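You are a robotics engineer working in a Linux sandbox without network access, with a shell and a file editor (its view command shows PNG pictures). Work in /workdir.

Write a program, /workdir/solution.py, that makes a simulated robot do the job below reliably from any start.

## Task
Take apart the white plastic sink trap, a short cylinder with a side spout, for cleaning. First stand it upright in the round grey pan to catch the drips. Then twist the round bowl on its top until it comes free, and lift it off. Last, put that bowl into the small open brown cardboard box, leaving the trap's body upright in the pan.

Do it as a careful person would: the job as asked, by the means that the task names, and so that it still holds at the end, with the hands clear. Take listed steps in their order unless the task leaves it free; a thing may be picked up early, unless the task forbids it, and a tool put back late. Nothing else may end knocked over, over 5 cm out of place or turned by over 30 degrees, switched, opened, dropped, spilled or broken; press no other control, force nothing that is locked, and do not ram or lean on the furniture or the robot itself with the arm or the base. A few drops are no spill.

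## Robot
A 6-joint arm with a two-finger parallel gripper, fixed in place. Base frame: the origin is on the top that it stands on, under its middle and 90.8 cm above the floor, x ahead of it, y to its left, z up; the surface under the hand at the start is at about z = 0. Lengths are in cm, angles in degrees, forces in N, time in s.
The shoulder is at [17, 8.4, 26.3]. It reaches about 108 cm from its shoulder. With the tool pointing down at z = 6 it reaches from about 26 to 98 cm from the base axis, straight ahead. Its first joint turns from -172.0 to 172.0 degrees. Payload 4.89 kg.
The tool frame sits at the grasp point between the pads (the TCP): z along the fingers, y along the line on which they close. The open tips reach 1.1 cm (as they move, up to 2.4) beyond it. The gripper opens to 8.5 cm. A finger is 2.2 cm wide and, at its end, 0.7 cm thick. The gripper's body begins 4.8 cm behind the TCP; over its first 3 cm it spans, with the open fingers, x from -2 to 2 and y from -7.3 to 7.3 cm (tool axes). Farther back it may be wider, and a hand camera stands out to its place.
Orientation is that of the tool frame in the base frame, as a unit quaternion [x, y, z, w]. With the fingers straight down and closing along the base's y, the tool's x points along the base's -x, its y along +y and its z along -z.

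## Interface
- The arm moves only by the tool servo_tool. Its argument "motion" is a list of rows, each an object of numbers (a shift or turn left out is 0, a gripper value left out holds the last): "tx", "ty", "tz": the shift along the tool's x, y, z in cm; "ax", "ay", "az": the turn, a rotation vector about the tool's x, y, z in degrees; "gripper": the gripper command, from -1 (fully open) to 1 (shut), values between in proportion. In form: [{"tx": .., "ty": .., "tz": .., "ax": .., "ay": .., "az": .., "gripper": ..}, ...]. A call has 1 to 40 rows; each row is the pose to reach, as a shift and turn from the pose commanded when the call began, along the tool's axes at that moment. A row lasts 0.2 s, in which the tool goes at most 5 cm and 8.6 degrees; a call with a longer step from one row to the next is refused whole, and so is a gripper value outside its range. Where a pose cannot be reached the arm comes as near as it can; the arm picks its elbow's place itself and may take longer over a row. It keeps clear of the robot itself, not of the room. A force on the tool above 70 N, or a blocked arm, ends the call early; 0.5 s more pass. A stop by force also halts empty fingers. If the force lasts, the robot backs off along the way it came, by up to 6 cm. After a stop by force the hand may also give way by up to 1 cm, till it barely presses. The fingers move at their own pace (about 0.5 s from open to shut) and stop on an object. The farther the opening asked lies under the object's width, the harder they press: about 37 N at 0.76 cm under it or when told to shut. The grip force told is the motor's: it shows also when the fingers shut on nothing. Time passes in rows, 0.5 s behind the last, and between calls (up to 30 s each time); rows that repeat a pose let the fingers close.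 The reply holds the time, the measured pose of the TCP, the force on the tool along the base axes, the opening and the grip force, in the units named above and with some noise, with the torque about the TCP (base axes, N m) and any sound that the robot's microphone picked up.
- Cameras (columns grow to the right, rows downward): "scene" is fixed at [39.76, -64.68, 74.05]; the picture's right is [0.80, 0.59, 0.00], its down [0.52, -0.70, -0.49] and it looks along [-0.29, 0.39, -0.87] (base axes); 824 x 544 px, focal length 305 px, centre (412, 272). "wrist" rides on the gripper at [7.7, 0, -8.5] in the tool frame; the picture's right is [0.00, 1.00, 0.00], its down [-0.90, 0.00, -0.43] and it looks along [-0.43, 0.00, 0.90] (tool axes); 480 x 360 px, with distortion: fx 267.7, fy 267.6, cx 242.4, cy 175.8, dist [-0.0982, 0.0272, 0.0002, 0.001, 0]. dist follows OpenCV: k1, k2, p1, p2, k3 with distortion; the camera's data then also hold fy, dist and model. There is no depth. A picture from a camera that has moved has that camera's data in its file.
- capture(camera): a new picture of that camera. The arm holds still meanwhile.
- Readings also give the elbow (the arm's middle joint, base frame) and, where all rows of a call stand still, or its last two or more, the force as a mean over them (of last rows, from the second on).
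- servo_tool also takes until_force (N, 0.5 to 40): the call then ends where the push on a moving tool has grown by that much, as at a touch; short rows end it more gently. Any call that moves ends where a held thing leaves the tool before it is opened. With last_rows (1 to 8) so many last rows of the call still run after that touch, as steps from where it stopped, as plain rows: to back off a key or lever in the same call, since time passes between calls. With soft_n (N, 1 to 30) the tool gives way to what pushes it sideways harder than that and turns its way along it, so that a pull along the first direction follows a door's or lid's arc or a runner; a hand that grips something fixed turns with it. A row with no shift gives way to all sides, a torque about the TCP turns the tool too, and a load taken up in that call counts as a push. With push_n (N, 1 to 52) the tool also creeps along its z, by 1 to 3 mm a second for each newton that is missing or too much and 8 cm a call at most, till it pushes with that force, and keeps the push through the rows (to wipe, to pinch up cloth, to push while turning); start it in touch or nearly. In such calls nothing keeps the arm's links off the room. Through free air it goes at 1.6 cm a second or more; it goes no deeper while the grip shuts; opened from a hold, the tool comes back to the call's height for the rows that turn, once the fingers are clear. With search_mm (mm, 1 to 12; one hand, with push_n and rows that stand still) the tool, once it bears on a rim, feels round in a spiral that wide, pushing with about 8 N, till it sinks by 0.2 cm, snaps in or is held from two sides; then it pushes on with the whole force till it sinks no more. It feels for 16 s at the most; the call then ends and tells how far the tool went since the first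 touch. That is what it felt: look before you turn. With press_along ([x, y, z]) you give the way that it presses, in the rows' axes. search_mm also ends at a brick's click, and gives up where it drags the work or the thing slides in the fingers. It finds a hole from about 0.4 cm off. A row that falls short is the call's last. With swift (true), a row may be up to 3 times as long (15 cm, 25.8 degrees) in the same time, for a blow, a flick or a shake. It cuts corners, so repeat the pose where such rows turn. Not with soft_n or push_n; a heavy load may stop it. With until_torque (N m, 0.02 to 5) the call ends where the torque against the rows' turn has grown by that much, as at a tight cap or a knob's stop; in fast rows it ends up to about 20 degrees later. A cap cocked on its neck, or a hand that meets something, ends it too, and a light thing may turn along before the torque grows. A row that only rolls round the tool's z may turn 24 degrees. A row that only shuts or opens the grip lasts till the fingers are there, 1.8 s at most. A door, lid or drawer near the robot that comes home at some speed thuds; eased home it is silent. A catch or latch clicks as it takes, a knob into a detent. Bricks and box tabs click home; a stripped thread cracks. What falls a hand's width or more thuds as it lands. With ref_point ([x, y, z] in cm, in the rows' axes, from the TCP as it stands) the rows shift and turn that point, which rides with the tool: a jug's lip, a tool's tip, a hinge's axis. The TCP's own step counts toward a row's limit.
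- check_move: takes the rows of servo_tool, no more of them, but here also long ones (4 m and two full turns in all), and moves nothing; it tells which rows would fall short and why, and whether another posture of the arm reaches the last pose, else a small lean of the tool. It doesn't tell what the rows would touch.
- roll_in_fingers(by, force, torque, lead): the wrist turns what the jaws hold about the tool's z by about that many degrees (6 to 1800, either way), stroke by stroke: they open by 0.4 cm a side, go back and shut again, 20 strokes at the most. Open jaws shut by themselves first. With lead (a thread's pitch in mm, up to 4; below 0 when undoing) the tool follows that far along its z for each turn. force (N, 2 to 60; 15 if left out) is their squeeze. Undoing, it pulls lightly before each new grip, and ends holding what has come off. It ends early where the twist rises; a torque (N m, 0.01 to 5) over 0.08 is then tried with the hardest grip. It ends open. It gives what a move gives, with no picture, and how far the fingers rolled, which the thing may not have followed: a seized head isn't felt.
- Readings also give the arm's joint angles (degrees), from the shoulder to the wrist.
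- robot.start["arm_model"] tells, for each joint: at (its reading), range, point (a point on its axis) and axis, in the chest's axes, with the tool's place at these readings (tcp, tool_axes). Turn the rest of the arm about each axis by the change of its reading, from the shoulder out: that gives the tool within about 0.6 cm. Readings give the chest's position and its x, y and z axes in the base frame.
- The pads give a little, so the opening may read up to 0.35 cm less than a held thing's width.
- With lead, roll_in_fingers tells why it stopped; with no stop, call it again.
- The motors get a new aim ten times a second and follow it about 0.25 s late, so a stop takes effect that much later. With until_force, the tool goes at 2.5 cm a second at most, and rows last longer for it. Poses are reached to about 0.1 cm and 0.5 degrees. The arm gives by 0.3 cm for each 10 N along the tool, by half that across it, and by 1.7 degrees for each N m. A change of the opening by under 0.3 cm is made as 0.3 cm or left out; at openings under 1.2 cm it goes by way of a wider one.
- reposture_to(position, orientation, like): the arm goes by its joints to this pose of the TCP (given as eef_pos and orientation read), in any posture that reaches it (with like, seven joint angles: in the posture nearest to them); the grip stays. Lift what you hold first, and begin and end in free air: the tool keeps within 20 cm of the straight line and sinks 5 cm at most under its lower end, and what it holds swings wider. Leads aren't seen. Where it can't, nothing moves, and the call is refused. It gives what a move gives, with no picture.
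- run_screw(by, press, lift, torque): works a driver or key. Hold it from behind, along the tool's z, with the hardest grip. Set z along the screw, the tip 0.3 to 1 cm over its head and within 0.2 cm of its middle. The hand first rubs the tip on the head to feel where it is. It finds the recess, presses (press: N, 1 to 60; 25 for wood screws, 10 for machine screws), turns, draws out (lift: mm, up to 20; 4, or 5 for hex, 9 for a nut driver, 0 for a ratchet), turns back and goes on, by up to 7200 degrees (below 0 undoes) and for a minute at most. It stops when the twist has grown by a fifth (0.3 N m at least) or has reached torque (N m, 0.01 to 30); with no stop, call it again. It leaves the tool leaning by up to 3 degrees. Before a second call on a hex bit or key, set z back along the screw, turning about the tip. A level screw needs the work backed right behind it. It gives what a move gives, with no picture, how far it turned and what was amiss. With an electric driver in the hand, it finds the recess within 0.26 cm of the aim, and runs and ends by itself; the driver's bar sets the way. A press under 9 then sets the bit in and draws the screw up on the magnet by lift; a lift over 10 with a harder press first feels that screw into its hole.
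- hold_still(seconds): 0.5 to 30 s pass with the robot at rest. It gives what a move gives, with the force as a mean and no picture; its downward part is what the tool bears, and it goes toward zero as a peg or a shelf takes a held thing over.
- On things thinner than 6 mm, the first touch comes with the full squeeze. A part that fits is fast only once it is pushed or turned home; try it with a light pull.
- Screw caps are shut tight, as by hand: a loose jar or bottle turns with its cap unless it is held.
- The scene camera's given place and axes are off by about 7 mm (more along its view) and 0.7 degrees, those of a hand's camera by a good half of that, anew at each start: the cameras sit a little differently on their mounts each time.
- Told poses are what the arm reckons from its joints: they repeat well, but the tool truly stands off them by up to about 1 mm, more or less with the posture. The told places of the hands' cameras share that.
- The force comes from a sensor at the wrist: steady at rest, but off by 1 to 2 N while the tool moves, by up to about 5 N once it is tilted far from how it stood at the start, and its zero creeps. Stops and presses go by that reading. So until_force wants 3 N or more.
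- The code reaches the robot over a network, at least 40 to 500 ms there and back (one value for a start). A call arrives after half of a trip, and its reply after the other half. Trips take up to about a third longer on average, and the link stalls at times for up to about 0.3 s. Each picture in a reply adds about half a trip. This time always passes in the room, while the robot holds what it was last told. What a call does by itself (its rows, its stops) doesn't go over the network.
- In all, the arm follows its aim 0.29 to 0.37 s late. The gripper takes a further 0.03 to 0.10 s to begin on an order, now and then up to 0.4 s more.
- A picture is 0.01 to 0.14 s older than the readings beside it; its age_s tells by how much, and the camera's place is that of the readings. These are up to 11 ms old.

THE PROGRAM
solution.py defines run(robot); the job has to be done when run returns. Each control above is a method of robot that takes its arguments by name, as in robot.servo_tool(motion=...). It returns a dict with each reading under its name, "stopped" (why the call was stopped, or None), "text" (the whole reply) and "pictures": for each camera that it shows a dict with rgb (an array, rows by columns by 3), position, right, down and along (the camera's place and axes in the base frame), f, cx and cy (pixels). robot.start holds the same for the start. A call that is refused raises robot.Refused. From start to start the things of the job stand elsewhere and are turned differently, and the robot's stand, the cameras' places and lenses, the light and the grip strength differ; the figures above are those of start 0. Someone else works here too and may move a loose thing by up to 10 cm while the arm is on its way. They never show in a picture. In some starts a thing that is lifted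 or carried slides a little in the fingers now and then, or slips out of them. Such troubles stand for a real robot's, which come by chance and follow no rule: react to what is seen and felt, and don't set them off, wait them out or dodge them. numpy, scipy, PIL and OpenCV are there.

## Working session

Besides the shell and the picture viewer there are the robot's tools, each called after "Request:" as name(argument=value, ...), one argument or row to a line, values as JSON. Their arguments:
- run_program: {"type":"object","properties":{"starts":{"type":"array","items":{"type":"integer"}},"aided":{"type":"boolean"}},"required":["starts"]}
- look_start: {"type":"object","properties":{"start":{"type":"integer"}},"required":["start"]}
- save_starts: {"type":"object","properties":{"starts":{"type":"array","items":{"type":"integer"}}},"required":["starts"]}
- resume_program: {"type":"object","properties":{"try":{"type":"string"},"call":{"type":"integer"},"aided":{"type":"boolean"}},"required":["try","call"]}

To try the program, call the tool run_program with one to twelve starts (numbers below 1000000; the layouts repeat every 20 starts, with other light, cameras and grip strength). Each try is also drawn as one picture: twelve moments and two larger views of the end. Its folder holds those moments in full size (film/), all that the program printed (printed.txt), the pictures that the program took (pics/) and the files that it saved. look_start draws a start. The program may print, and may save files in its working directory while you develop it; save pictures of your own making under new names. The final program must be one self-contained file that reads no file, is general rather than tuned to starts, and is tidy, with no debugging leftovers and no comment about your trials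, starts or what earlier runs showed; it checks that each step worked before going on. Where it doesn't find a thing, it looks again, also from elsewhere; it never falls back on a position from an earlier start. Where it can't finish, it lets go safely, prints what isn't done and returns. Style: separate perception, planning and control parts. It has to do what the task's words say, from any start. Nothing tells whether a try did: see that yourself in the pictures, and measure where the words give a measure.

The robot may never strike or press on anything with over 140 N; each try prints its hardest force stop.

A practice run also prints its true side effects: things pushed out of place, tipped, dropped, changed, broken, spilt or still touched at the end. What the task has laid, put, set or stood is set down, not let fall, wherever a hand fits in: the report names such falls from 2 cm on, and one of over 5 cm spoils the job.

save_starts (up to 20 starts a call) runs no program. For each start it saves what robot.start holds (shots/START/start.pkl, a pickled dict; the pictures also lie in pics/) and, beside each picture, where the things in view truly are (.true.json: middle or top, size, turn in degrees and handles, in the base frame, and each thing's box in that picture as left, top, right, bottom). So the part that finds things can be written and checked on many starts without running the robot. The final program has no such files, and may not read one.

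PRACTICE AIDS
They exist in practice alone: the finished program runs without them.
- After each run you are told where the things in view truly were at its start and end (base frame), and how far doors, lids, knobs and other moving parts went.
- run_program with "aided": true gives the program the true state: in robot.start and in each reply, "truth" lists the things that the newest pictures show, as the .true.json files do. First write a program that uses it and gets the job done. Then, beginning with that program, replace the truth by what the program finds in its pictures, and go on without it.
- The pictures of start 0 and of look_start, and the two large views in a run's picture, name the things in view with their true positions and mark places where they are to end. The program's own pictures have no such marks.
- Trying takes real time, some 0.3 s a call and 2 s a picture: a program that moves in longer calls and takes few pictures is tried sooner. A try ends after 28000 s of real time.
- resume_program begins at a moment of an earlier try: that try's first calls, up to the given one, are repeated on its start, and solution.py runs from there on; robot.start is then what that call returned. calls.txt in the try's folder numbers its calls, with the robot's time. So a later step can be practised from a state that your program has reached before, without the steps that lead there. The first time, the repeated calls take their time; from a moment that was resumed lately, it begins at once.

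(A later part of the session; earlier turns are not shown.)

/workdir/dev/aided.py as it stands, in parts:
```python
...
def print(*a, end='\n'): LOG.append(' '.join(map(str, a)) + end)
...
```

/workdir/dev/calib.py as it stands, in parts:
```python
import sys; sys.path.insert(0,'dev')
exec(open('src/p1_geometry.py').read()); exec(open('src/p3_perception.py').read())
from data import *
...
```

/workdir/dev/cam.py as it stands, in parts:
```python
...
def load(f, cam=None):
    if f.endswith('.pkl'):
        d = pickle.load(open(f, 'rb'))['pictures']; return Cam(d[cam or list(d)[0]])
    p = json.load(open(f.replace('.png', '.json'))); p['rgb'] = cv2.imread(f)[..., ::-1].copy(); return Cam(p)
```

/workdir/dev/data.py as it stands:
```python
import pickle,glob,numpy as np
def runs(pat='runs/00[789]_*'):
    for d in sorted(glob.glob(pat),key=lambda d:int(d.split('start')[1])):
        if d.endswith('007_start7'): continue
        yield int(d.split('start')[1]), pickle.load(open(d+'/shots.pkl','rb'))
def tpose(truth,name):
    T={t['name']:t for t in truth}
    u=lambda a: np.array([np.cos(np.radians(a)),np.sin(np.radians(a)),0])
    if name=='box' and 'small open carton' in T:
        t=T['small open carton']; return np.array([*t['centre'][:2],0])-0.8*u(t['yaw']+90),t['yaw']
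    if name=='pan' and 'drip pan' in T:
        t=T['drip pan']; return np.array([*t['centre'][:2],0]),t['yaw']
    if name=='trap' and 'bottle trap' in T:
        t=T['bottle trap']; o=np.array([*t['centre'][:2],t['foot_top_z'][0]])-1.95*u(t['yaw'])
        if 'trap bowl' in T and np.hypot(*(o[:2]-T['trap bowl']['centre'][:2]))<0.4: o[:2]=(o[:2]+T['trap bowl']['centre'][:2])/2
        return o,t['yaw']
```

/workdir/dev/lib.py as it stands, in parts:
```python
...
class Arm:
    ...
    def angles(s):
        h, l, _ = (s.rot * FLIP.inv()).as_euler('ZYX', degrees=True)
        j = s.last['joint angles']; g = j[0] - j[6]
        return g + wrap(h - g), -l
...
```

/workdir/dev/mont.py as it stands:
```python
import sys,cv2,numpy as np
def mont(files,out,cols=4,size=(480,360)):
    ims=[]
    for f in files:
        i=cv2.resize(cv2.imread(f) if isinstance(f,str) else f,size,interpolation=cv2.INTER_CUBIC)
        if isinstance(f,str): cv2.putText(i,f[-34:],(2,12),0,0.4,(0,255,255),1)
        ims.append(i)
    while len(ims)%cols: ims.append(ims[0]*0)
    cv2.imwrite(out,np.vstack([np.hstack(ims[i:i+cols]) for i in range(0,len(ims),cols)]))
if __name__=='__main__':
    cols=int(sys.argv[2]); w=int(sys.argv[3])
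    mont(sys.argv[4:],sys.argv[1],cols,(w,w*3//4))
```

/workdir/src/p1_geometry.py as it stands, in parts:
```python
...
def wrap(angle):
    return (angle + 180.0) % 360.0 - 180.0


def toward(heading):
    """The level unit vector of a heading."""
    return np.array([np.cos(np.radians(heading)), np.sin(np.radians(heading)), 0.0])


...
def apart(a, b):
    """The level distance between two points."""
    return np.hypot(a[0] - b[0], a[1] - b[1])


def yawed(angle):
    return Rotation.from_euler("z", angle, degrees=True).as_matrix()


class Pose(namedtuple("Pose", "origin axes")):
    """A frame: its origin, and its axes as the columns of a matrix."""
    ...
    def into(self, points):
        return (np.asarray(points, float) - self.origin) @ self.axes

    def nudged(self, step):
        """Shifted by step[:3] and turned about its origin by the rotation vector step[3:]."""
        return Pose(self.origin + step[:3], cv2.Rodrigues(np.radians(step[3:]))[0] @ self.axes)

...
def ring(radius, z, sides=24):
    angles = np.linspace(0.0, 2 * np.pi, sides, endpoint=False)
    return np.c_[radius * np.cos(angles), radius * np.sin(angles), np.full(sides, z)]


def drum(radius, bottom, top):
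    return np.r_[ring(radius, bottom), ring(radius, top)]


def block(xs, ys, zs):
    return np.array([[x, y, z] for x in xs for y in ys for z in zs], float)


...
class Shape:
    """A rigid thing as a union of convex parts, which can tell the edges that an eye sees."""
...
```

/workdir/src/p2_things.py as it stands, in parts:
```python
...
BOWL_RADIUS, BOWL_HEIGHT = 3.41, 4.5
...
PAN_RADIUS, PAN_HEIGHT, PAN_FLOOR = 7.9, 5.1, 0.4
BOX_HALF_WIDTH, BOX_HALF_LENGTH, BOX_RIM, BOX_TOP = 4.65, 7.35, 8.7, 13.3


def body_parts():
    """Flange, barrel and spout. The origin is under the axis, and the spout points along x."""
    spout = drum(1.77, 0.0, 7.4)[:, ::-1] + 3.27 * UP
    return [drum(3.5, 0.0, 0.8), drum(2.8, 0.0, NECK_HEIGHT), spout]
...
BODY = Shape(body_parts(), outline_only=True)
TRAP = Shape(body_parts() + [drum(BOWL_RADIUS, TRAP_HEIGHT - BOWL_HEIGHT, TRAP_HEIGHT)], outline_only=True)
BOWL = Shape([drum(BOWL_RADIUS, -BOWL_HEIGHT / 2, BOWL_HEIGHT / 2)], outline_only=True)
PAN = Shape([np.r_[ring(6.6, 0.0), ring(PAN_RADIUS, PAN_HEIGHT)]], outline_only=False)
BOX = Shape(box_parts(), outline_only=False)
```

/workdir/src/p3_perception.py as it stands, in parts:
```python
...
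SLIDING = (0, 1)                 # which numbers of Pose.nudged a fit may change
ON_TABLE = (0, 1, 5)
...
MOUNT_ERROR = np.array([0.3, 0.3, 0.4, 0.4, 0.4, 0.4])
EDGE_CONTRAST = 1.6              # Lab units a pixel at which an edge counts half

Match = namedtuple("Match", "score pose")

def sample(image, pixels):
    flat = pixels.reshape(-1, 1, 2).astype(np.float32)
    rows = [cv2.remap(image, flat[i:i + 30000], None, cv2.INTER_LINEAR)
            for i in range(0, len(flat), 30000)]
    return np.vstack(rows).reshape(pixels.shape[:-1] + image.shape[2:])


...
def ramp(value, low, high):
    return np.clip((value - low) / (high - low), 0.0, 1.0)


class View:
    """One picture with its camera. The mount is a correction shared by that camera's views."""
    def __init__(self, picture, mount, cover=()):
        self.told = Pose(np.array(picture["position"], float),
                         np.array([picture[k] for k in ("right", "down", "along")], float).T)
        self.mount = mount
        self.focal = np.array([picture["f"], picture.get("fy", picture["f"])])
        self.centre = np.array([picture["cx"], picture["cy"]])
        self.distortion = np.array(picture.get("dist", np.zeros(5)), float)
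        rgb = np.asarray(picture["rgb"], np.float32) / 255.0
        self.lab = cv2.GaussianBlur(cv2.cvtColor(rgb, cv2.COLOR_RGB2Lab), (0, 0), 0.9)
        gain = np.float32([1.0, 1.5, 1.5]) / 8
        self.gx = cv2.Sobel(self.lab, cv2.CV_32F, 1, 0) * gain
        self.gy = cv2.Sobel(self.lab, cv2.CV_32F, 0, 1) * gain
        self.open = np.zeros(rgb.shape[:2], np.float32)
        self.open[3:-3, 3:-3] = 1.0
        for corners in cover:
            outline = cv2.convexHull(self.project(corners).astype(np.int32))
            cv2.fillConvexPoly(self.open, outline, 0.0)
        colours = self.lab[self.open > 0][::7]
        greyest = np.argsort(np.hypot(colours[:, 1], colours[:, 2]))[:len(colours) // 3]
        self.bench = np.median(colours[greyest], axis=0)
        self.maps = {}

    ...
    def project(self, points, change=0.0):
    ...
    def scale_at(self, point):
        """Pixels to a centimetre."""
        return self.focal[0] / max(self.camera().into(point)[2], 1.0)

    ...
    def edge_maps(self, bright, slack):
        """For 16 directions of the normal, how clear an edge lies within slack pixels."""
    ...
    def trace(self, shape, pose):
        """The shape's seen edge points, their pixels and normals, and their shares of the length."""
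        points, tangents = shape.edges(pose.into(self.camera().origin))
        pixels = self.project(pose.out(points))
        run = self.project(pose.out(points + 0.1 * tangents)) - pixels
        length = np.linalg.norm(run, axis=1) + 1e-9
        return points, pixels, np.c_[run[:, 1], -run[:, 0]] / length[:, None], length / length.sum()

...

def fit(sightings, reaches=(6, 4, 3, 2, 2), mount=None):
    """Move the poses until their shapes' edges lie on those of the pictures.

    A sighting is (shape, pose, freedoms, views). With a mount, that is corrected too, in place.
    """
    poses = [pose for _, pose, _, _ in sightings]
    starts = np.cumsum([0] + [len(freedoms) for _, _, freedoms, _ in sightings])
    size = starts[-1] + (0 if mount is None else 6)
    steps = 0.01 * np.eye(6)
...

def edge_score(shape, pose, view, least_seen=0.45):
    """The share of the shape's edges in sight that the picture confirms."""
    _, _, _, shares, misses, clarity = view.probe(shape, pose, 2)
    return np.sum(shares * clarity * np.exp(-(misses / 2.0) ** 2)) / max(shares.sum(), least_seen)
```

View /tmp/m.png

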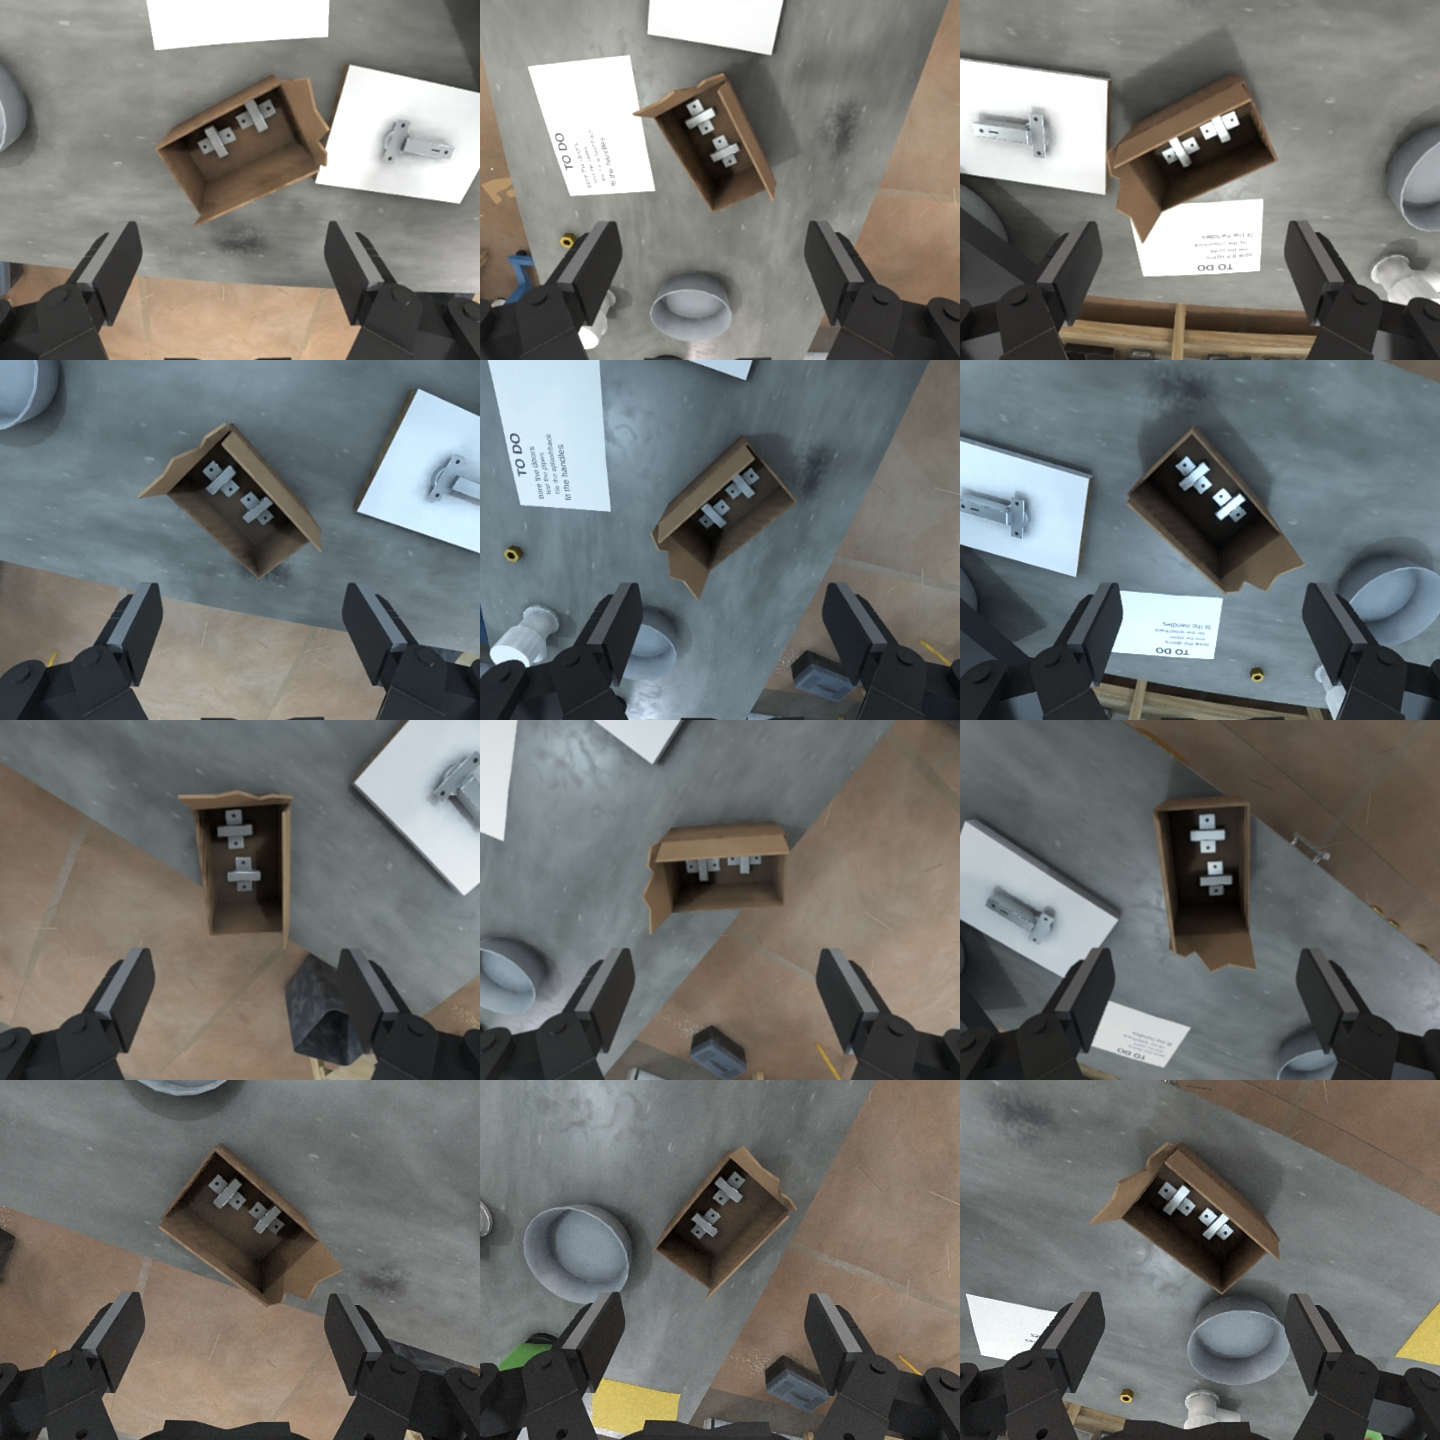

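```bash
cd /workdir && python - <<'EOF'
import re
p='src/p3_perception.py'; s=open(p).read()
s=s.replace("""        greyest = np.argsort(np.hypot(colours[:, 1], colours[:, 2]))[:len(colours) // 3]
        self.bench = np.median(colours[greyest], axis=0)
""","""        coolest = np.argsort(colours @ WARMTH)[:2 * len(colours) // 5]
        self.bench = np.median(colours[coolest], axis=0)
""")
s=s.replace("""EDGE_CONTRAST = 1.6              # Lab units a pixel at which an edge counts half
""","""EDGE_CONTRAST = 1.6              # Lab units a pixel at which an edge counts half
WARMTH = np.array([0.0, 1.0, 0.5])   # the direction from grey to brown in Lab
""")
s=s.replace("def fit(sightings, reaches=(6, 4, 3, 2, 2), mount=None):","def fit(sightings, reaches=(8, 6, 4, 3, 2, 2), mount=None):")
open(p,'w').write(s)
p='src/p2_things.py'; s=open(p).read()
s=s.replace("BOWL = Shape([drum(BOWL_RADIUS, -BOWL_HEIGHT / 2, BOWL_HEIGHT / 2)], outline_only=True)","BOWL = Shape([drum(BOWL_RADIUS, 0.0, BOWL_HEIGHT)], outline_only=True)")
open(p,'w').write(s)
EOF
cat > src/p4_search.py <<'EOF'


# ---- Searching a picture ----------------------------------------------------------------

WORK_RANGE = (22.0, 102.0)       # distances from the base at which things are looked for
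TILE, GRID = 8.0, 0.8


def is_white(inside, around, bench):
    chroma = np.linalg.norm(inside[..., 1:] - bench[1:], axis=-1)
    return ramp(inside[..., 0] / (around[..., 0] + 1.0), 1.0, 1.2) * ramp(chroma, 18.0, 11.0)


def is_steel_grey(inside, around, bench):
    chroma = np.linalg.norm(inside[..., 1:] - bench[1:], axis=-1)
    return (ramp(around[..., 2] - inside[..., 2], -3.0, 0.0) * ramp(chroma, 16.0, 11.0)
            * ramp(inside[..., 0] / (around[..., 0] + 1.0), 0.45, 0.65))


def is_brown(inside, around, bench):
    return (ramp((inside - bench) @ WARMTH, 1.0, 4.0)
            * ramp(inside[..., 0] / (around[..., 0] + 1.0), 1.1, 0.9))


def standing(step):
    return [Pose(np.zeros(3), yawed(yaw)) for yaw in np.arange(0.0, 360.0, step)]


def lying(span, rolls):
    """Ways for a round thing to lie on its side, rolled about its own axis by these angles."""
    return [Pose(BOWL_RADIUS * UP, Rotation.from_euler("ZYZ", [yaw, 90, roll], degrees=True).as_matrix())
            for yaw in np.arange(0.0, span, 15.0) for roll in rolls]


class Sought(namedtuple("Sought", "name shape stances freedoms colour heart core clear trust")):
    """What to look for.

    The stances are lists of likely poses, each list at one height. The colour test compares a disc
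    of radius core, at height heart on the thing's axis, with a ring of radius clear around it.
    A close view is believed from the score trust on.
    """

    def heart_at(self, pose):
        return pose.out(self.heart * UP)


A_PAN = Sought("pan", PAN, [standing(360.0)], SLIDING, is_steel_grey, PAN_HEIGHT, 6.8, 12.0, 0.4)
A_BOX = Sought("box", BOX, [standing(7.5)], ON_TABLE, is_brown, BOX_RIM, 4.6, 14.0, 0.37)
A_TRAP = Sought("trap", TRAP, [standing(15.0)], ON_TABLE, is_white, 7.7, 2.4, 9.0, 0.55)
A_BODY = Sought("trap's body", BODY, [standing(15.0)], ON_TABLE, is_white, 5.0, 2.0, 9.0, 0.55)
A_BOWL = Sought("bowl", BOWL, [standing(360.0)], SLIDING, is_white, BOWL_HEIGHT / 2, 2.2, 7.0, 0.55)


def colour_score(sought, view, hearts):
    """How well the colours at and around these points suit what is sought."""
    colours = []
    for pattern in (np.r_[ring(sought.core, 0.0, 14), ring(sought.core / 2, 0.0, 7)],
                    ring(sought.clear, -hearts[0, 2] / 2, 16)):
        pixels = view.project(hearts[:, None] + pattern)
        seen = sample(view.open, pixels) > 0.5
        ranked = np.sort(np.where(seen[..., None], sample(view.lab, pixels), 1e3), axis=1)
        colours.append(ranked[np.arange(len(hearts)), seen.sum(1) // 2])
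    return sought.colour(*colours, view.bench)


def appraise(sought, pose, view):
    return edge_score(sought.shape, pose, view) * colour_score(sought, view, sought.heart_at(pose)[None])[0]


def tiles_in_sight(view, around, radius):
    rungs = np.arange(-np.ceil(radius / TILE), np.ceil(radius / TILE) + 1) * TILE
    offsets = block(rungs, rungs, [0.0])
    tiles = offsets[np.linalg.norm(offsets, axis=1) < radius + TILE / 2] + around
    distance = np.linalg.norm(tiles[:, :2], axis=1)
    spots = view.project(tiles) / view.open.shape[::-1]
    return tiles[(distance > WORK_RANGE[0]) & (distance < WORK_RANGE[1])
                 & np.all((spots > -0.2) & (spots < 1.2), axis=1)]


def rough_matches(sought, stances, view, around, radius):
    """The best place for each stance in each tile of the surface, by edge directions alone."""
    steps = np.arange(-TILE / 2, TILE / 2, GRID)
    shifts = block(steps, steps, [0.0])
    last = np.array(view.open.shape[::-1]) - 1
    for tile in tiles_in_sight(view, around + sought.heart_at(stances[0])[2] * UP, radius):
        colour = colour_score(sought, view, tile + shifts)
        likely, colour = shifts[colour > 0.4], colour[colour > 0.4]
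        if not len(likely):
            continue
        slack = int(np.clip(round(0.55 * GRID * view.scale_at(tile)), 1, 8))
        maps = view.edge_maps(sought.shape.outline_only, slack)
        for stance in stances:
            pose = Pose(tile - stance.axes[:, 2] * sought.heart, stance.axes)
            points, _, normals, shares = view.trace(sought.shape, pose)
            picked = np.searchsorted(np.cumsum(shares), np.linspace(0.005, 0.995, 64))
            turn = np.arctan2(normals[picked, 1], normals[picked, 0]) / (2 * np.pi)
            spots = view.project(pose.out(points[picked]) + likely[:, None])
            u, v = np.moveaxis(np.clip(spots.round().astype(int), 0, last), -1, 0)
            seen = view.open[v, u]
            found = maps[np.round(turn * len(maps)).astype(int) % len(maps), v, u] * seen
            scores = colour * found.sum(1) / np.maximum(seen.sum(1), 64 * LEAST_SEEN)
            yield Match(scores.max(), Pose(pose.origin + likely[scores.argmax()], pose.axes))


def distinct(matches, count, gap, angle):
    """The best matches that differ from each other in place or in turn."""
    kept = []
    for match in sorted(matches, key=lambda m: -m.score):
        if len(kept) < count and all(
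                apart(match.pose.origin, other.pose.origin) > gap
                or np.trace(match.pose.axes.T @ other.pose.axes) < 1 + 2 * np.cos(np.radians(angle))
                for other in kept):
            kept.append(match)
    return kept


def refine(sought, seed, view):
    pose = fit([(sought.shape, seed, sought.freedoms, [view])])[0]
    return Match(appraise(sought, pose, view), pose)


def search(sought, view, around=np.zeros(3), radius=WORK_RANGE[1]):
    """Matches for the sought thing on the level surface around a point, best first."""
    rough = [match for stances in sought.stances
             for match in distinct(rough_matches(sought, stances, view, around, radius), 10, 2.0, 25.0)]
    return distinct([refine(sought, match.pose, view) for match in rough], 4, 4.0, 180.0)
EOF
python - <<'EOF'
p='/workdir/src/p3_perception.py'; s=open(p).read()
s=s.replace("def edge_score(shape, pose, view, least_seen=0.45):","def edge_score(shape, pose, view):").replace("max(shares.sum(), least_seen)","max(shares.sum(), LEAST_SEEN)")
s=s.replace("WARMTH = np","LEAST_SEEN = 0.45                # the share of its edges that a thing must show for a full score\nWARMTH = np")
s+='''

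def hand_cover(tool, opening, load):
    """Convex solids that hide the scene from the hand's camera: the fingers and what they hold."""
    half, tip = opening / 2, 1.5 + 1.3 * np.sqrt(max(0.0, 1 - opening / FULL_OPENING))
    solids = []
    for side in (-1, 1):
        knuckle = block((-2.1, 2.1), (side * (half - 0.5), side * (half + 3.0)), [-2.0])
        solids.append(np.r_[knuckle, block((-1.5, 1.5), (side * (half - 0.4), side * (half + 1.3)), [tip])])
        solids.append(np.r_[knuckle, block((-2.4, 2.4), (0.0, side * 8.0), [-5.0])])
    if load is not None:
        for part in load.shape.parts:
            points = load.pose.out(part + 0.08 * (part - part.mean(0)))
            solids.append(np.r_[points, points + SLIDE_ALLOWANCE * UP])
    return [tool.out(solid) for solid in solids]
'''
open(p,'w').write(s)
p='/workdir/src/p2_things.py'; s=open(p).read()
s=s.replace("""BOX_HALF_WIDTH, BOX_HALF_LENGTH, BOX_RIM, BOX_TOP = 4.65, 7.35, 8.7, 13.3
""","""BOX_HALF_WIDTH, BOX_HALF_LENGTH, BOX_RIM, BOX_TOP = 4.65, 7.35, 8.7, 13.3
FULL_OPENING = 8.5
SLIDE_ALLOWANCE = 1.5            # how far a held thing may have slid down between the fingers

Load = namedtuple("Load", "shape pose")      # what the hand holds, and its pose in the tool's frame
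""")
open(p,'w').write(s)
EOF
cat > dev/env.py <<'EOF'
import sys,glob; sys.path.insert(0,'/workdir/dev')
for f in sorted(glob.glob('/workdir/src/p*.py')): exec(open(f).read())
from data import *
from mont import mont
np.set_printoptions(linewidth=200,suppress=True)
def tool_of(s): return Pose(np.array(s['pos'],float),Rotation.from_quat(s['quat']).as_matrix())
def mkview(s,m,load=None):
    return View(s['pic'],m,hand_cover(tool_of(s),s['width'],load) if s['cam']=='wrist' else ())
def draw(v,rgb,items,k=1,text=''):
    im=cv2.resize(np.ascontiguousarray(rgb[...,::-1]),None,fx=k,fy=k,interpolation=cv2.INTER_CUBIC)
    cs,_=cv2.findContours((v.open<.5).astype(np.uint8),cv2.RETR_LIST,cv2.CHAIN_APPROX_SIMPLE); cv2.drawContours(im,[c*k for c in cs],-1,(0,0,255),1)
    for sh,p in items:
        for q in v.trace(sh,p)[1]: cv2.circle(im,tuple(np.round((q+.5)*k-.5).astype(int)),1,(0,255,0),-1)
    cv2.putText(im,text,(4,16),0,0.5,(0,255,255),1)
    return im
EOF
cat > dev/t4.py <<'EOF'
exec(open('dev/env.py').read())
ST=[int(x) for x in sys.argv[2:]]
ims=[]
for st,S in runs():
    if st not in ST: continue
    m=np.zeros(6); sg=[]
    for n,so in(('box',A_BOX),('pan',A_PAN),('trap',A_TRAP)):
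        ss=[s for s in S if s['tag']==n]; o,yaw=tpose(ss[0]['truth'],n)
        sg.append((so.shape,Pose(o*[1,1,0],yawed(yaw)),so.freedoms,[mkview(s,m) for s in ss]))
    fit(sg,(8,8,6,6,4,3,2,2),m)
    out=f'{st:2d}'; known={}
    last={}
    for i,s in enumerate(S):
        for t in s['truth']: known[t['name']]=t
        last[s['tag']]=(s,list(known.values()))
    for tag,n,so in(('pregrasp','trap',A_TRAP),('overpan','pan',A_PAN),('inpan','trap',A_TRAP),('lifted','trap',A_BODY),('overbox','box',A_BOX),('end','bowl',A_BOWL),('body','trap',A_BODY)):
        if tag not in last: continue
        s,T=last[tag]; tool=tool_of(s); load=None
        if tag=='overpan':
            o,yaw=tpose(T,'trap'); load=Load(TRAP,Pose(np.array([0,0,7.3]),tool.axes.T@yawed(yaw)))
        if tag in('lifted','overbox'): load=Load(BOWL,Pose(np.array([0,0,3.5]),tool.axes.T))
        v=mkview(s,m,load)
        if n=='bowl':
            t=[t for t in T if t['name']=='trap bowl'][0]; o=np.array([*t['centre'][:2],1.3]); yaw=0
        else: o,yaw=tpose(T,n)
        M=search(so,v,o+[1.3,-1.1,0],10)
        ok=[apart(x.pose.origin,o)<2 for x in M]; tr=[x for x,k in zip(M,ok) if k]; fa=[x.score for x,k in zip(M,ok) if not k]
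        out+=f" |{tag[:5]} "+(f"{tr[0].score:.2f} e{apart(tr[0].pose.origin,o):.2f} y{wrap(tr[0].pose.yaw-yaw) if so.freedoms==ON_TABLE else 0:4.0f}" if tr else 'none            ')+f" F{max(fa+[0]):.1f}"
        ims.append(draw(v,s['pic']['rgb'],[(so.shape,tr[0].pose if tr else Pose(o,yawed(yaw)))],text=f'{st} {tag}'))
    print(out,flush=True)
    pickle.dump(ims,open(f'/tmp/ims{sys.argv[1]}.pkl','wb'))
EOF
export OMP_NUM_THREADS=1; (python dev/t4.py a 0 1 2 3 4 5 6 7 8 9 > /tmp/a.txt 2>&1 &  python dev/t4.py b 10 11 12 13 14 15 16 17 18 19 > /tmp/b.txt 2>&1; wait); cat /tmp/a.txt /tmp/b.txt
```

```text
 0 |pregr 0.84 e0.07 y -27 F0.0 |overp 0.55 e0.24 y   0 F0.0 |inpan 0.89 e0.15 y -30 F0.0 |lifte 0.26 e1.05 y   7 F0.2 |overb none             F0.4 |end 0.58 e0.07 y   0 F0.2 |body 0.89 e0.03 y   0 F0.0
 1 |pregr 0.86 e0.02 y -27 F0.0 |overp 0.66 e0.23 y   0 F0.1 |inpan 0.89 e0.17 y -14 F0.0 |lifte 0.15 e1.35 y -45 F0.0 |overb none             F0.5 |end 0.77 e0.20 y   0 F0.7 |body 0.88 e0.03 y  -0 F0.0
 2 |pregr 0.85 e0.08 y -28 F0.1 |overp 0.71 e0.27 y   0 F0.0 |inpan 0.89 e0.18 y  -5 F0.0 |lifte 0.11 e1.43 y  11 F0.1 |overb none             F0.5 |end 0.74 e0.14 y   0 F0.2 |body 0.87 e0.07 y   0 F0.0
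 3 |pregr 0.84 e0.06 y   1 F0.0 |overp 0.62 e0.29 y   0 F0.0 |inpan 0.87 e0.21 y -20 F0.0 |lifte 0.22 e1.36 y  60 F0.2 |overb 0.50 e0.03 y   1 F0.3 |end 0.71 e0.06 y   0 F0.2 |body 0.87 e0.08 y   0 F0.0
 4 |pregr 0.83 e0.17 y  -4 F0.0 |overp 0.66 e0.33 y   0 F0.1 |inpan 0.90 e0.31 y -20 F0.0 |lifte 0.22 e1.74 y  67 F0.2 |overb 0.46 e0.09 y   2 F0.2 |end 0.61 e0.11 y   0 F0.1 |body 0.87 e0.16 y  -0 F0.0
 5 |pregr 0.86 e0.13 y  -2 F0.0 |overp 0.77 e0.09 y   0 F0.1 |inpan 0.88 e0.10 y -22 F0.0 |lifte 0.23 e1.91 y -62 F0.2 |overb 0.45 e0.18 y   2 F0.3 |end 0.73 e0.08 y   0 F0.2 |body 0.89 e0.06 y  -1 F0.0
 6 |pregr 0.86 e0.12 y -14 F0.0 |overp 0.71 e0.34 y   0 F0.0 |inpan 0.90 e0.26 y   3 F0.0 |lifte 0.15 e1.03 y  11 F0.3 |overb 0.43 e0.34 y   2 F0.3 |end 0.70 e0.20 y   0 F0.2 |body 0.87 e0.20 y  -0 F0.0
 7 |pregr 0.85 e0.10 y  -4 F0.0 |overp 0.64 e0.27 y   0 F0.0 |inpan 0.87 e0.27 y -14 F0.0 |lifte 0.07 e1.80 y -39 F0.3 |overb 0.47 e0.21 y   0 F0.2 |end 0.70 e0.09 y   0 F0.0 |body 0.89 e0.19 y   0 F0.0
 8 |pregr 0.88 e0.07 y -26 F0.0 |overp 0.73 e0.26 y   0 F0.0 |inpan 0.87 e0.18 y -13 F0.0 |lifte none             F0.3 |overb none             F0.5 |end 0.73 e0.07 y   0 F0.2 |body 0.90 e0.08 y   0 F0.0
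 9 |pregr 0.88 e0.07 y -26 F0.0 |overp 0.76 e0.08 y   0 F0.1 |inpan 0.88 e0.27 y -14 F0.0 |lifte 0.24 e1.02 y  67 F0.0 |overb 0.52 e0.11 y  -0 F0.3 |end 0.77 e0.08 y   0 F0.1 |body 0.89 e0.12 y   0 F0.0
10 |pregr 0.90 e0.13 y  -2 F0.0 |overp 0.63 e0.25 y   0 F0.0 |inpan 0.90 e0.17 y -26 F0.0 |lifte 0.23 e1.63 y  22 F0.3 |overb none             F0.5 |end 0.73 e0.06 y   0 F0.1 |body 0.87 e0.10 y  -0 F0.0
11 |pregr 0.85 e0.07 y -24 F0.0 |overp 0.80 e0.03 y   0 F0.1 |inpan 0.87 e0.16 y  17 F0.0 |lifte 0.23 e1.03 y   7 F0.3 |overb none             F0.4 |end 0.72 e0.05 y   0 F0.2 |body 0.87 e0.07 y  -0 F0.0
12 |pregr 0.85 e0.11 y -23 F0.0 |overp 0.83 e0.12 y   0 F0.0 |inpan 0.89 e0.08 y -10 F0.0 |lifte 0.20 e1.20 y -26 F0.2 |overb 0.55 e0.12 y   0 F0.3 |end 0.78 e0.11 y   0 F0.2 |body 0.88 e0.09 y  -0 F0.0
13 |pregr 0.87 e0.02 y  -0 F0.0 |overp 0.79 e0.04 y   0 F0.1 |inpan 0.88 e0.18 y -40 F0.0 |lifte none             F0.2 |overb 0.51 e0.04 y   1 F0.2 |end 0.73 e0.05 y   0 F0.2 |body 0.87 e0.14 y  -0 F0.0
14 |pregr 0.85 e0.15 y -12 F0.0 |overp 0.71 e0.33 y   0 F0.1 |inpan 0.88 e0.25 y -16 F0.0 |lifte 0.25 e1.47 y  18 F0.3 |overb none             F0.5 |end 0.67 e0.23 y   0 F0.1 |body 0.88 e0.24 y  -1 F0.0
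15 |pregr 0.88 e0.11 y -17 F0.0 |overp 0.74 e0.28 y   0 F0.0 |inpan 0.88 e0.20 y  -6 F0.0 |lifte none             F0.3 |overb 0.56 e0.09 y   1 F0.3 |end 0.75 e0.04 y   0 F0.1 |body 0.91 e0.15 y  -0 F0.0
16 |pregr 0.87 e0.13 y -24 F0.0 |overp 0.77 e0.33 y   0 F0.1 |inpan 0.79 e0.05 y   1 F0.0 |lifte none             F0.3 |overb 0.29 e0.77 y  -0 F0.4 |end none             F0.4 |body none             F0.0
17 |pregr 0.87 e0.03 y -14 F0.0 |overp 0.79 e0.08 y   0 F0.1 |inpan 0.89 e0.10 y -16 F0.0 |lifte 0.17 e1.32 y -43 F0.3 |overb 0.57 e0.15 y   0 F0.3 |end 0.72 e0.15 y   0 F0.2 |body 0.90 e0.05 y  -0 F0.0
18 |pregr 0.79 e0.10 y -43 F0.0 |overp 0.82 e0.12 y   0 F0.1 |inpan 0.87 e0.20 y -61 F0.0 |lifte none             F0.2 |overb 0.54 e0.11 y  -0 F0.3 |end 0.68 e0.11 y   0 F0.2 |body 0.92 e0.06 y   0 F0.0
19 |pregr 0.86 e0.03 y  -3 F0.0 |overp 0.63 e0.24 y   0 F0.1 |inpan 0.87 e0.20 y  10 F0.0 |lifte 0.37 e1.11 y   9 F0.2 |overb none             F0.5 |end 0.73 e0.10 y   0 F0.1 |body 0.88 e0.10 y  -1 F0.0
```

```bash
cd /workdir && python - <<'EOF'
import pickle,sys; sys.path.insert(0,'dev')
from mont import mont
a=pickle.load(open('/tmp/imsa.pkl','rb'))
mont(a[0:6]+[a[7*3+4],a[7*8+4],a[7*6+1]],'/tmp/m.png',3)
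EOF
```

```text
(no output)
```

View /tmp/m.png

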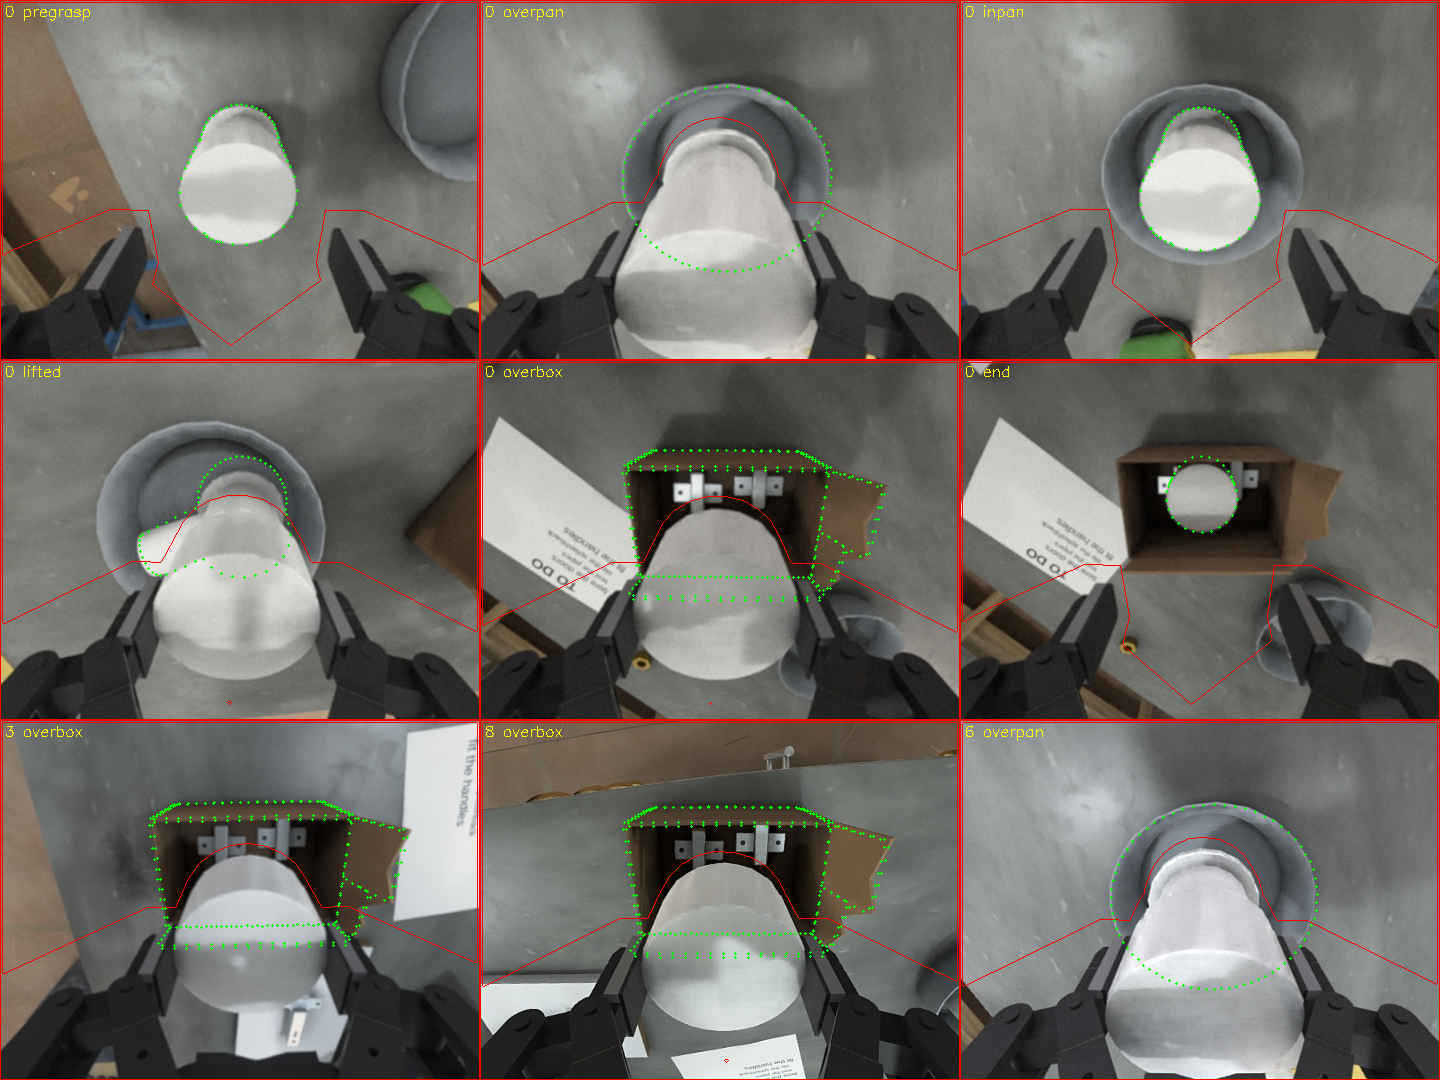

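```bash
cd /workdir && python - <<'EOF'
p='/workdir/src/p3_perception.py'; s=open(p).read()
s=s.replace("""        knuckle = block((-2.1, 2.1), (side * (half - 0.5), side * (half + 3.0)), [-2.0])
        solids.append(np.r_[knuckle, block((-1.5, 1.5), (side * (half - 0.4), side * (half + 1.3)), [tip])])
        solids.append(np.r_[knuckle, block((-2.4, 2.4), (0.0, side * 8.0), [-5.0])])
""","""        knuckle = block((-1.6, 1.6), (side * (half - 0.3), side * (half + 1.6)), [-2.3])
        solids.append(np.r_[knuckle, block((-1.4, 1.4), (side * (half - 0.3), side * (half + 1.0)), [tip])])
        solids.append(np.r_[knuckle, block((-2.2, 2.2), (0.0, side * 8.0), [-5.2])])
""")
open(p,'w').write(s)
EOF
cat > dev/t5.py <<'EOF'
exec(open('dev/env.py').read())
ST=[int(x) for x in sys.argv[2:]]
ims=[]; rng=np.random.default_rng(0)
for st,S in runs():
    if st not in ST: continue
    m=np.zeros(6); sg=[]
    for n,so in(('box',A_BOX),('pan',A_PAN),('trap',A_TRAP)):
        ss=[s for s in S if s['tag']==n]; o,yaw=tpose(ss[0]['truth'],n)
        sg.append((so.shape,Pose(o*[1,1,0],yawed(yaw)),so.freedoms,[mkview(s,m) for s in ss]))
    fit(sg,(8,8,6,6,4,3,2,2),m)
    out=f'{st:2d}'; known={}
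    last={}
    for i,s in enumerate(S):
        for t in s['truth']: known[t['name']]=t
        last[s['tag']]=(s,list(known.values()))
    for tag,n,so in(('overpan','pan',A_PAN),('overbox','box',A_BOX)):
        s,T=last[tag]; tool=tool_of(s); load=None
        if tag=='overpan':
            o,yaw=tpose(T,'trap'); load=Load(TRAP,Pose(np.array([0,0,7.3]),tool.axes.T@yawed(yaw)))
        else: load=Load(BOWL,Pose(np.array([0,0,3.5]),tool.axes.T))
        v=mkview(s,m,load); o,yaw=tpose(T,n); P=Pose(o,yawed(yaw))
        r=refine(so,P,v); F=[]
        for k in range(250):
            G=P.nudged(np.r_[rng.uniform(0.8,rng.choice([3,10]))*toward(rng.uniform(0,360))[:2],0,0,0,rng.choice([0,1])*rng.uniform(-25,25)])
            q=refine(so,G,v)
            if apart(q.pose.origin,G.origin)<0.5 and abs(wrap(q.pose.yaw-G.yaw))<4: F.append((round(q.score,2),round(apart(G.origin,o),1)))
        out+=f" |{tag} {r.score:.2f} c{colour_score(so,v,so.heart_at(P)[None])[0]:.1f} e{P.into(r.pose.origin)[:2].round(2)} y{wrap(r.pose.yaw-yaw):.1f} F{[(float(a),float(b)) for a,b in sorted(F)[::-1][:3]]}"
        ims.append(draw(v,s['pic']['rgb'],[(so.shape,r.pose)],text=f'{st} {tag}'))
    print(out,flush=True)
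    pickle.dump(ims,open(f'/tmp/ims{sys.argv[1]}.pkl','wb'))
EOF
export OMP_NUM_THREADS=1; (python dev/t5.py a 0 1 2 3 4 5 6 7 8 9 > /tmp/a.txt 2>&1 &  python dev/t5.py b 10 11 12 13 14 15 17 18 19 > /tmp/b.txt 2>&1; wait); cat /tmp/a.txt /tmp/b.txt
for d in runs/008_start{2,3,4,5} runs/009_start{16,17}; do grep -E '^(pre|lifted|lift0|lift1) ' $d/log.txt | sed -E 's/^([a-z0-9]+) ([0-9.]+).* F (\[[^]]*\]).*/\1 \2 \3/' | tr '\n' ' '; echo; done
```

```text
 0 |overpan 0.68 c1.0 e[ 0.   -0.01] y0.0 F[(0.32, 0.9), (0.31, 1.0), (0.31, 0.8)] |overbox 0.14 c0.4 e[-0.03 -0.06] y0.7 F[(0.27, 1.6), (0.26, 4.1), (0.26, 1.5)]
 1 |overpan 0.66 c1.0 e[0.07 0.12] y0.0 F[(0.24, 1.4), (0.24, 1.2), (0.24, 1.1)] |overbox 0.58 c1.0 e[ 0.06 -0.09] y0.6 F[(0.36, 0.8), (0.35, 0.9), (0.33, 3.4)]
 2 |overpan 0.78 c1.0 e[-0.01  0.09] y0.0 F[(0.36, 1.0), (0.36, 1.0), (0.34, 0.9)] |overbox 0.52 c1.0 e[ 0.16 -0.15] y0.2 F[(0.39, 2.1), (0.33, 2.6), (0.33, 2.4)]
 3 |overpan 0.70 c1.0 e[ 0.06 -0.  ] y0.0 F[(0.3, 0.8), (0.29, 0.9), (0.25, 0.9)] |overbox 0.51 c0.9 e[ 0.01 -0.05] y1.0 F[(0.3, 1.9), (0.3, 1.9), (0.3, 1.8)]
 4 |overpan 0.79 c1.0 e[ 0.15 -0.04] y0.0 F[(0.41, 0.8), (0.29, 0.9), (0.29, 0.9)] |overbox 0.51 c1.0 e[-0.08  0.09] y0.5 F[(0.34, 1.1), (0.33, 2.0), (0.33, 2.0)]
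 5 |overpan 0.63 c1.0 e[0.02 0.06] y0.0 F[(0.35, 1.0), (0.32, 0.8), (0.29, 0.8)] |overbox 0.57 c1.0 e[ 0.02 -0.06] y0.5 F[(0.38, 1.3), (0.37, 2.2), (0.37, 1.9)]
 6 |overpan 0.81 c1.0 e[-0.01  0.17] y0.0 F[(0.31, 0.9), (0.3, 0.9), (0.29, 1.2)] |overbox 0.57 c1.0 e[ 0.05 -0.24] y0.1 F[(0.34, 1.1), (0.33, 1.6), (0.32, 1.9)]
 7 |overpan 0.62 c1.0 e[0.23 0.09] y0.0 F[(0.28, 0.9), (0.27, 0.9), (0.27, 0.9)] |overbox 0.47 c1.0 e[ 0.04 -0.19] y0.1 F[(0.34, 2.2), (0.3, 3.0), (0.3, 2.9)]
 8 |overpan 0.71 c1.0 e[0.05 0.04] y0.0 F[(0.3, 0.9), (0.3, 0.9), (0.27, 1.0)] |overbox 0.44 c0.8 e[-0.08  0.09] y0.5 F[(0.39, 1.3), (0.37, 1.4), (0.35, 0.9)]
 9 |overpan 0.76 c1.0 e[0.08 0.01] y0.0 F[(0.28, 1.0), (0.28, 1.0), (0.27, 0.9)] |overbox 0.51 c1.0 e[-0.11 -0.03] y-0.0 F[(0.35, 2.3), (0.35, 1.8), (0.35, 1.7)]
10 |overpan 0.75 c0.9 e[-0.02  0.08] y0.0 F[(0.33, 1.0), (0.28, 0.8), (0.27, 1.0)] |overbox 0.19 c0.4 e[0.   0.07] y-0.1 F[(0.37, 2.3), (0.37, 2.2), (0.37, 2.0)]
11 |overpan 0.80 c1.0 e[ 0.   -0.03] y0.0 F[(0.3, 0.8), (0.26, 0.9), (0.25, 1.2)] |overbox 0.21 c0.8 e[-0.05 -0.11] y0.4 F[(0.34, 1.1), (0.31, 1.9), (0.3, 1.5)]
12 |overpan 0.68 c1.0 e[ 0.   -0.02] y0.0 F[(0.33, 0.9), (0.31, 1.0), (0.3, 0.9)] |overbox 0.54 c1.0 e[0.06 0.1 ] y0.1 F[(0.44, 0.8), (0.41, 0.9), (0.39, 1.0)]
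13 |overpan 0.78 c1.0 e[0.01 0.04] y0.0 F[(0.32, 0.9), (0.31, 0.8), (0.26, 0.9)] |overbox 0.51 c1.0 e[0.03 0.04] y0.7 F[(0.37, 1.6), (0.36, 1.1), (0.34, 1.7)]
14 |overpan 0.68 c0.9 e[0.12 0.03] y0.0 F[(0.32, 0.9), (0.32, 0.9), (0.31, 0.9)] |overbox 0.23 c0.4 e[0.12 0.  ] y-0.5 F[(0.39, 2.7), (0.39, 2.0), (0.34, 1.4)]
15 |overpan 0.65 c1.0 e[0.16 0.12] y0.0 F[(0.27, 0.8), (0.26, 0.8), (0.24, 1.3)] |overbox 0.56 c1.0 e[ 0.06 -0.05] y0.9 F[(0.36, 1.7), (0.36, 1.6), (0.33, 1.7)]
17 |overpan 0.66 c1.0 e[0.08 0.15] y0.0 F[(0.35, 1.1), (0.32, 0.9), (0.28, 1.4)] |overbox 0.59 c1.0 e[ 0.13 -0.02] y0.2 F[(0.43, 0.8), (0.42, 1.0), (0.42, 0.9)]
18 |overpan 0.87 c1.0 e[ 0.11 -0.04] y0.0 F[(0.3, 1.1), (0.3, 0.8), (0.29, 0.9)] |overbox 0.54 c1.0 e[ 0.06 -0.07] y-0.1 F[(0.31, 2.0), (0.31, 1.5), (0.31, 1.4)]
19 |overpan 0.80 c1.0 e[0.03 0.01] y0.0 F[(0.33, 1.2), (0.31, 1.2), (0.31, 0.9)] |overbox 0.55 c1.0 e[0.12 0.04] y-0.1 F[(0.36, 1.3), (0.33, 3.8), (0.33, 2.5)]
pre 46.7 [0.6, 0.1, -0.2] lifted 52.4 [-0.3, 0.4, -1.8] lift0 111.4 [0.7, -0.4, -0.4] lift1 114.4 [0.4, 0.4, -0.9] 
pre 42.5 [-0.4, 0.5, -0.7] lifted 47.2 [-0.1, -0.1, -2.3] lift0 103.0 [0.1, -0.1, -0.4] lift1 105.5 [-0.2, 0.5, -1.3] 
pre 45.8 [0.1, 0.6, -0.4] lifted 50.6 [1.1, 0.5, -1.8] lift0 106.1 [-0.2, -0.4, 0.1] lift1 108.7 [0.4, 0.2, 0.0] 
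pre 47.2 [0.3, -0.2, 0.3] lifted 52.3 [-0.1, -0.5, -1.9] lift0 111.9 [0.6, -0.5, -0.9] lift1 114.7 [0.1, 0.2, -1.3] 
pre 40.6 [-0.5, 0.6, 0.1] lifted 45.0 [0.0, -0.1, -1.8] lift0 96.7 [0.2, -0.3, 0.3] lift1 99.1 [-0.2, 0.2, -1.8] 
pre 42.8 [0.0, -0.1, 0.5] lifted 47.5 [-0.1, 0.4, -2.4] lift0 102.2 [0.2, -0.3, -0.9] lift1 104.9 [0.1, -0.1, 0.0] 
```

```bash
cd /workdir && python dev/mont.py /tmp/m.png 2 760 shots/2/pics/*scene.png shots/7/pics/*scene.png shots/9/pics/*scene.png shots/13/pics/*scene.png; ls shots/2 shots/2/pics
```

```text
shots/2:
pics
start.pkl

shots/2/pics:
000_scene.json
000_scene.png
000_scene.true.json
000_wrist.json
000_wrist.png
000_wrist.true.json
```

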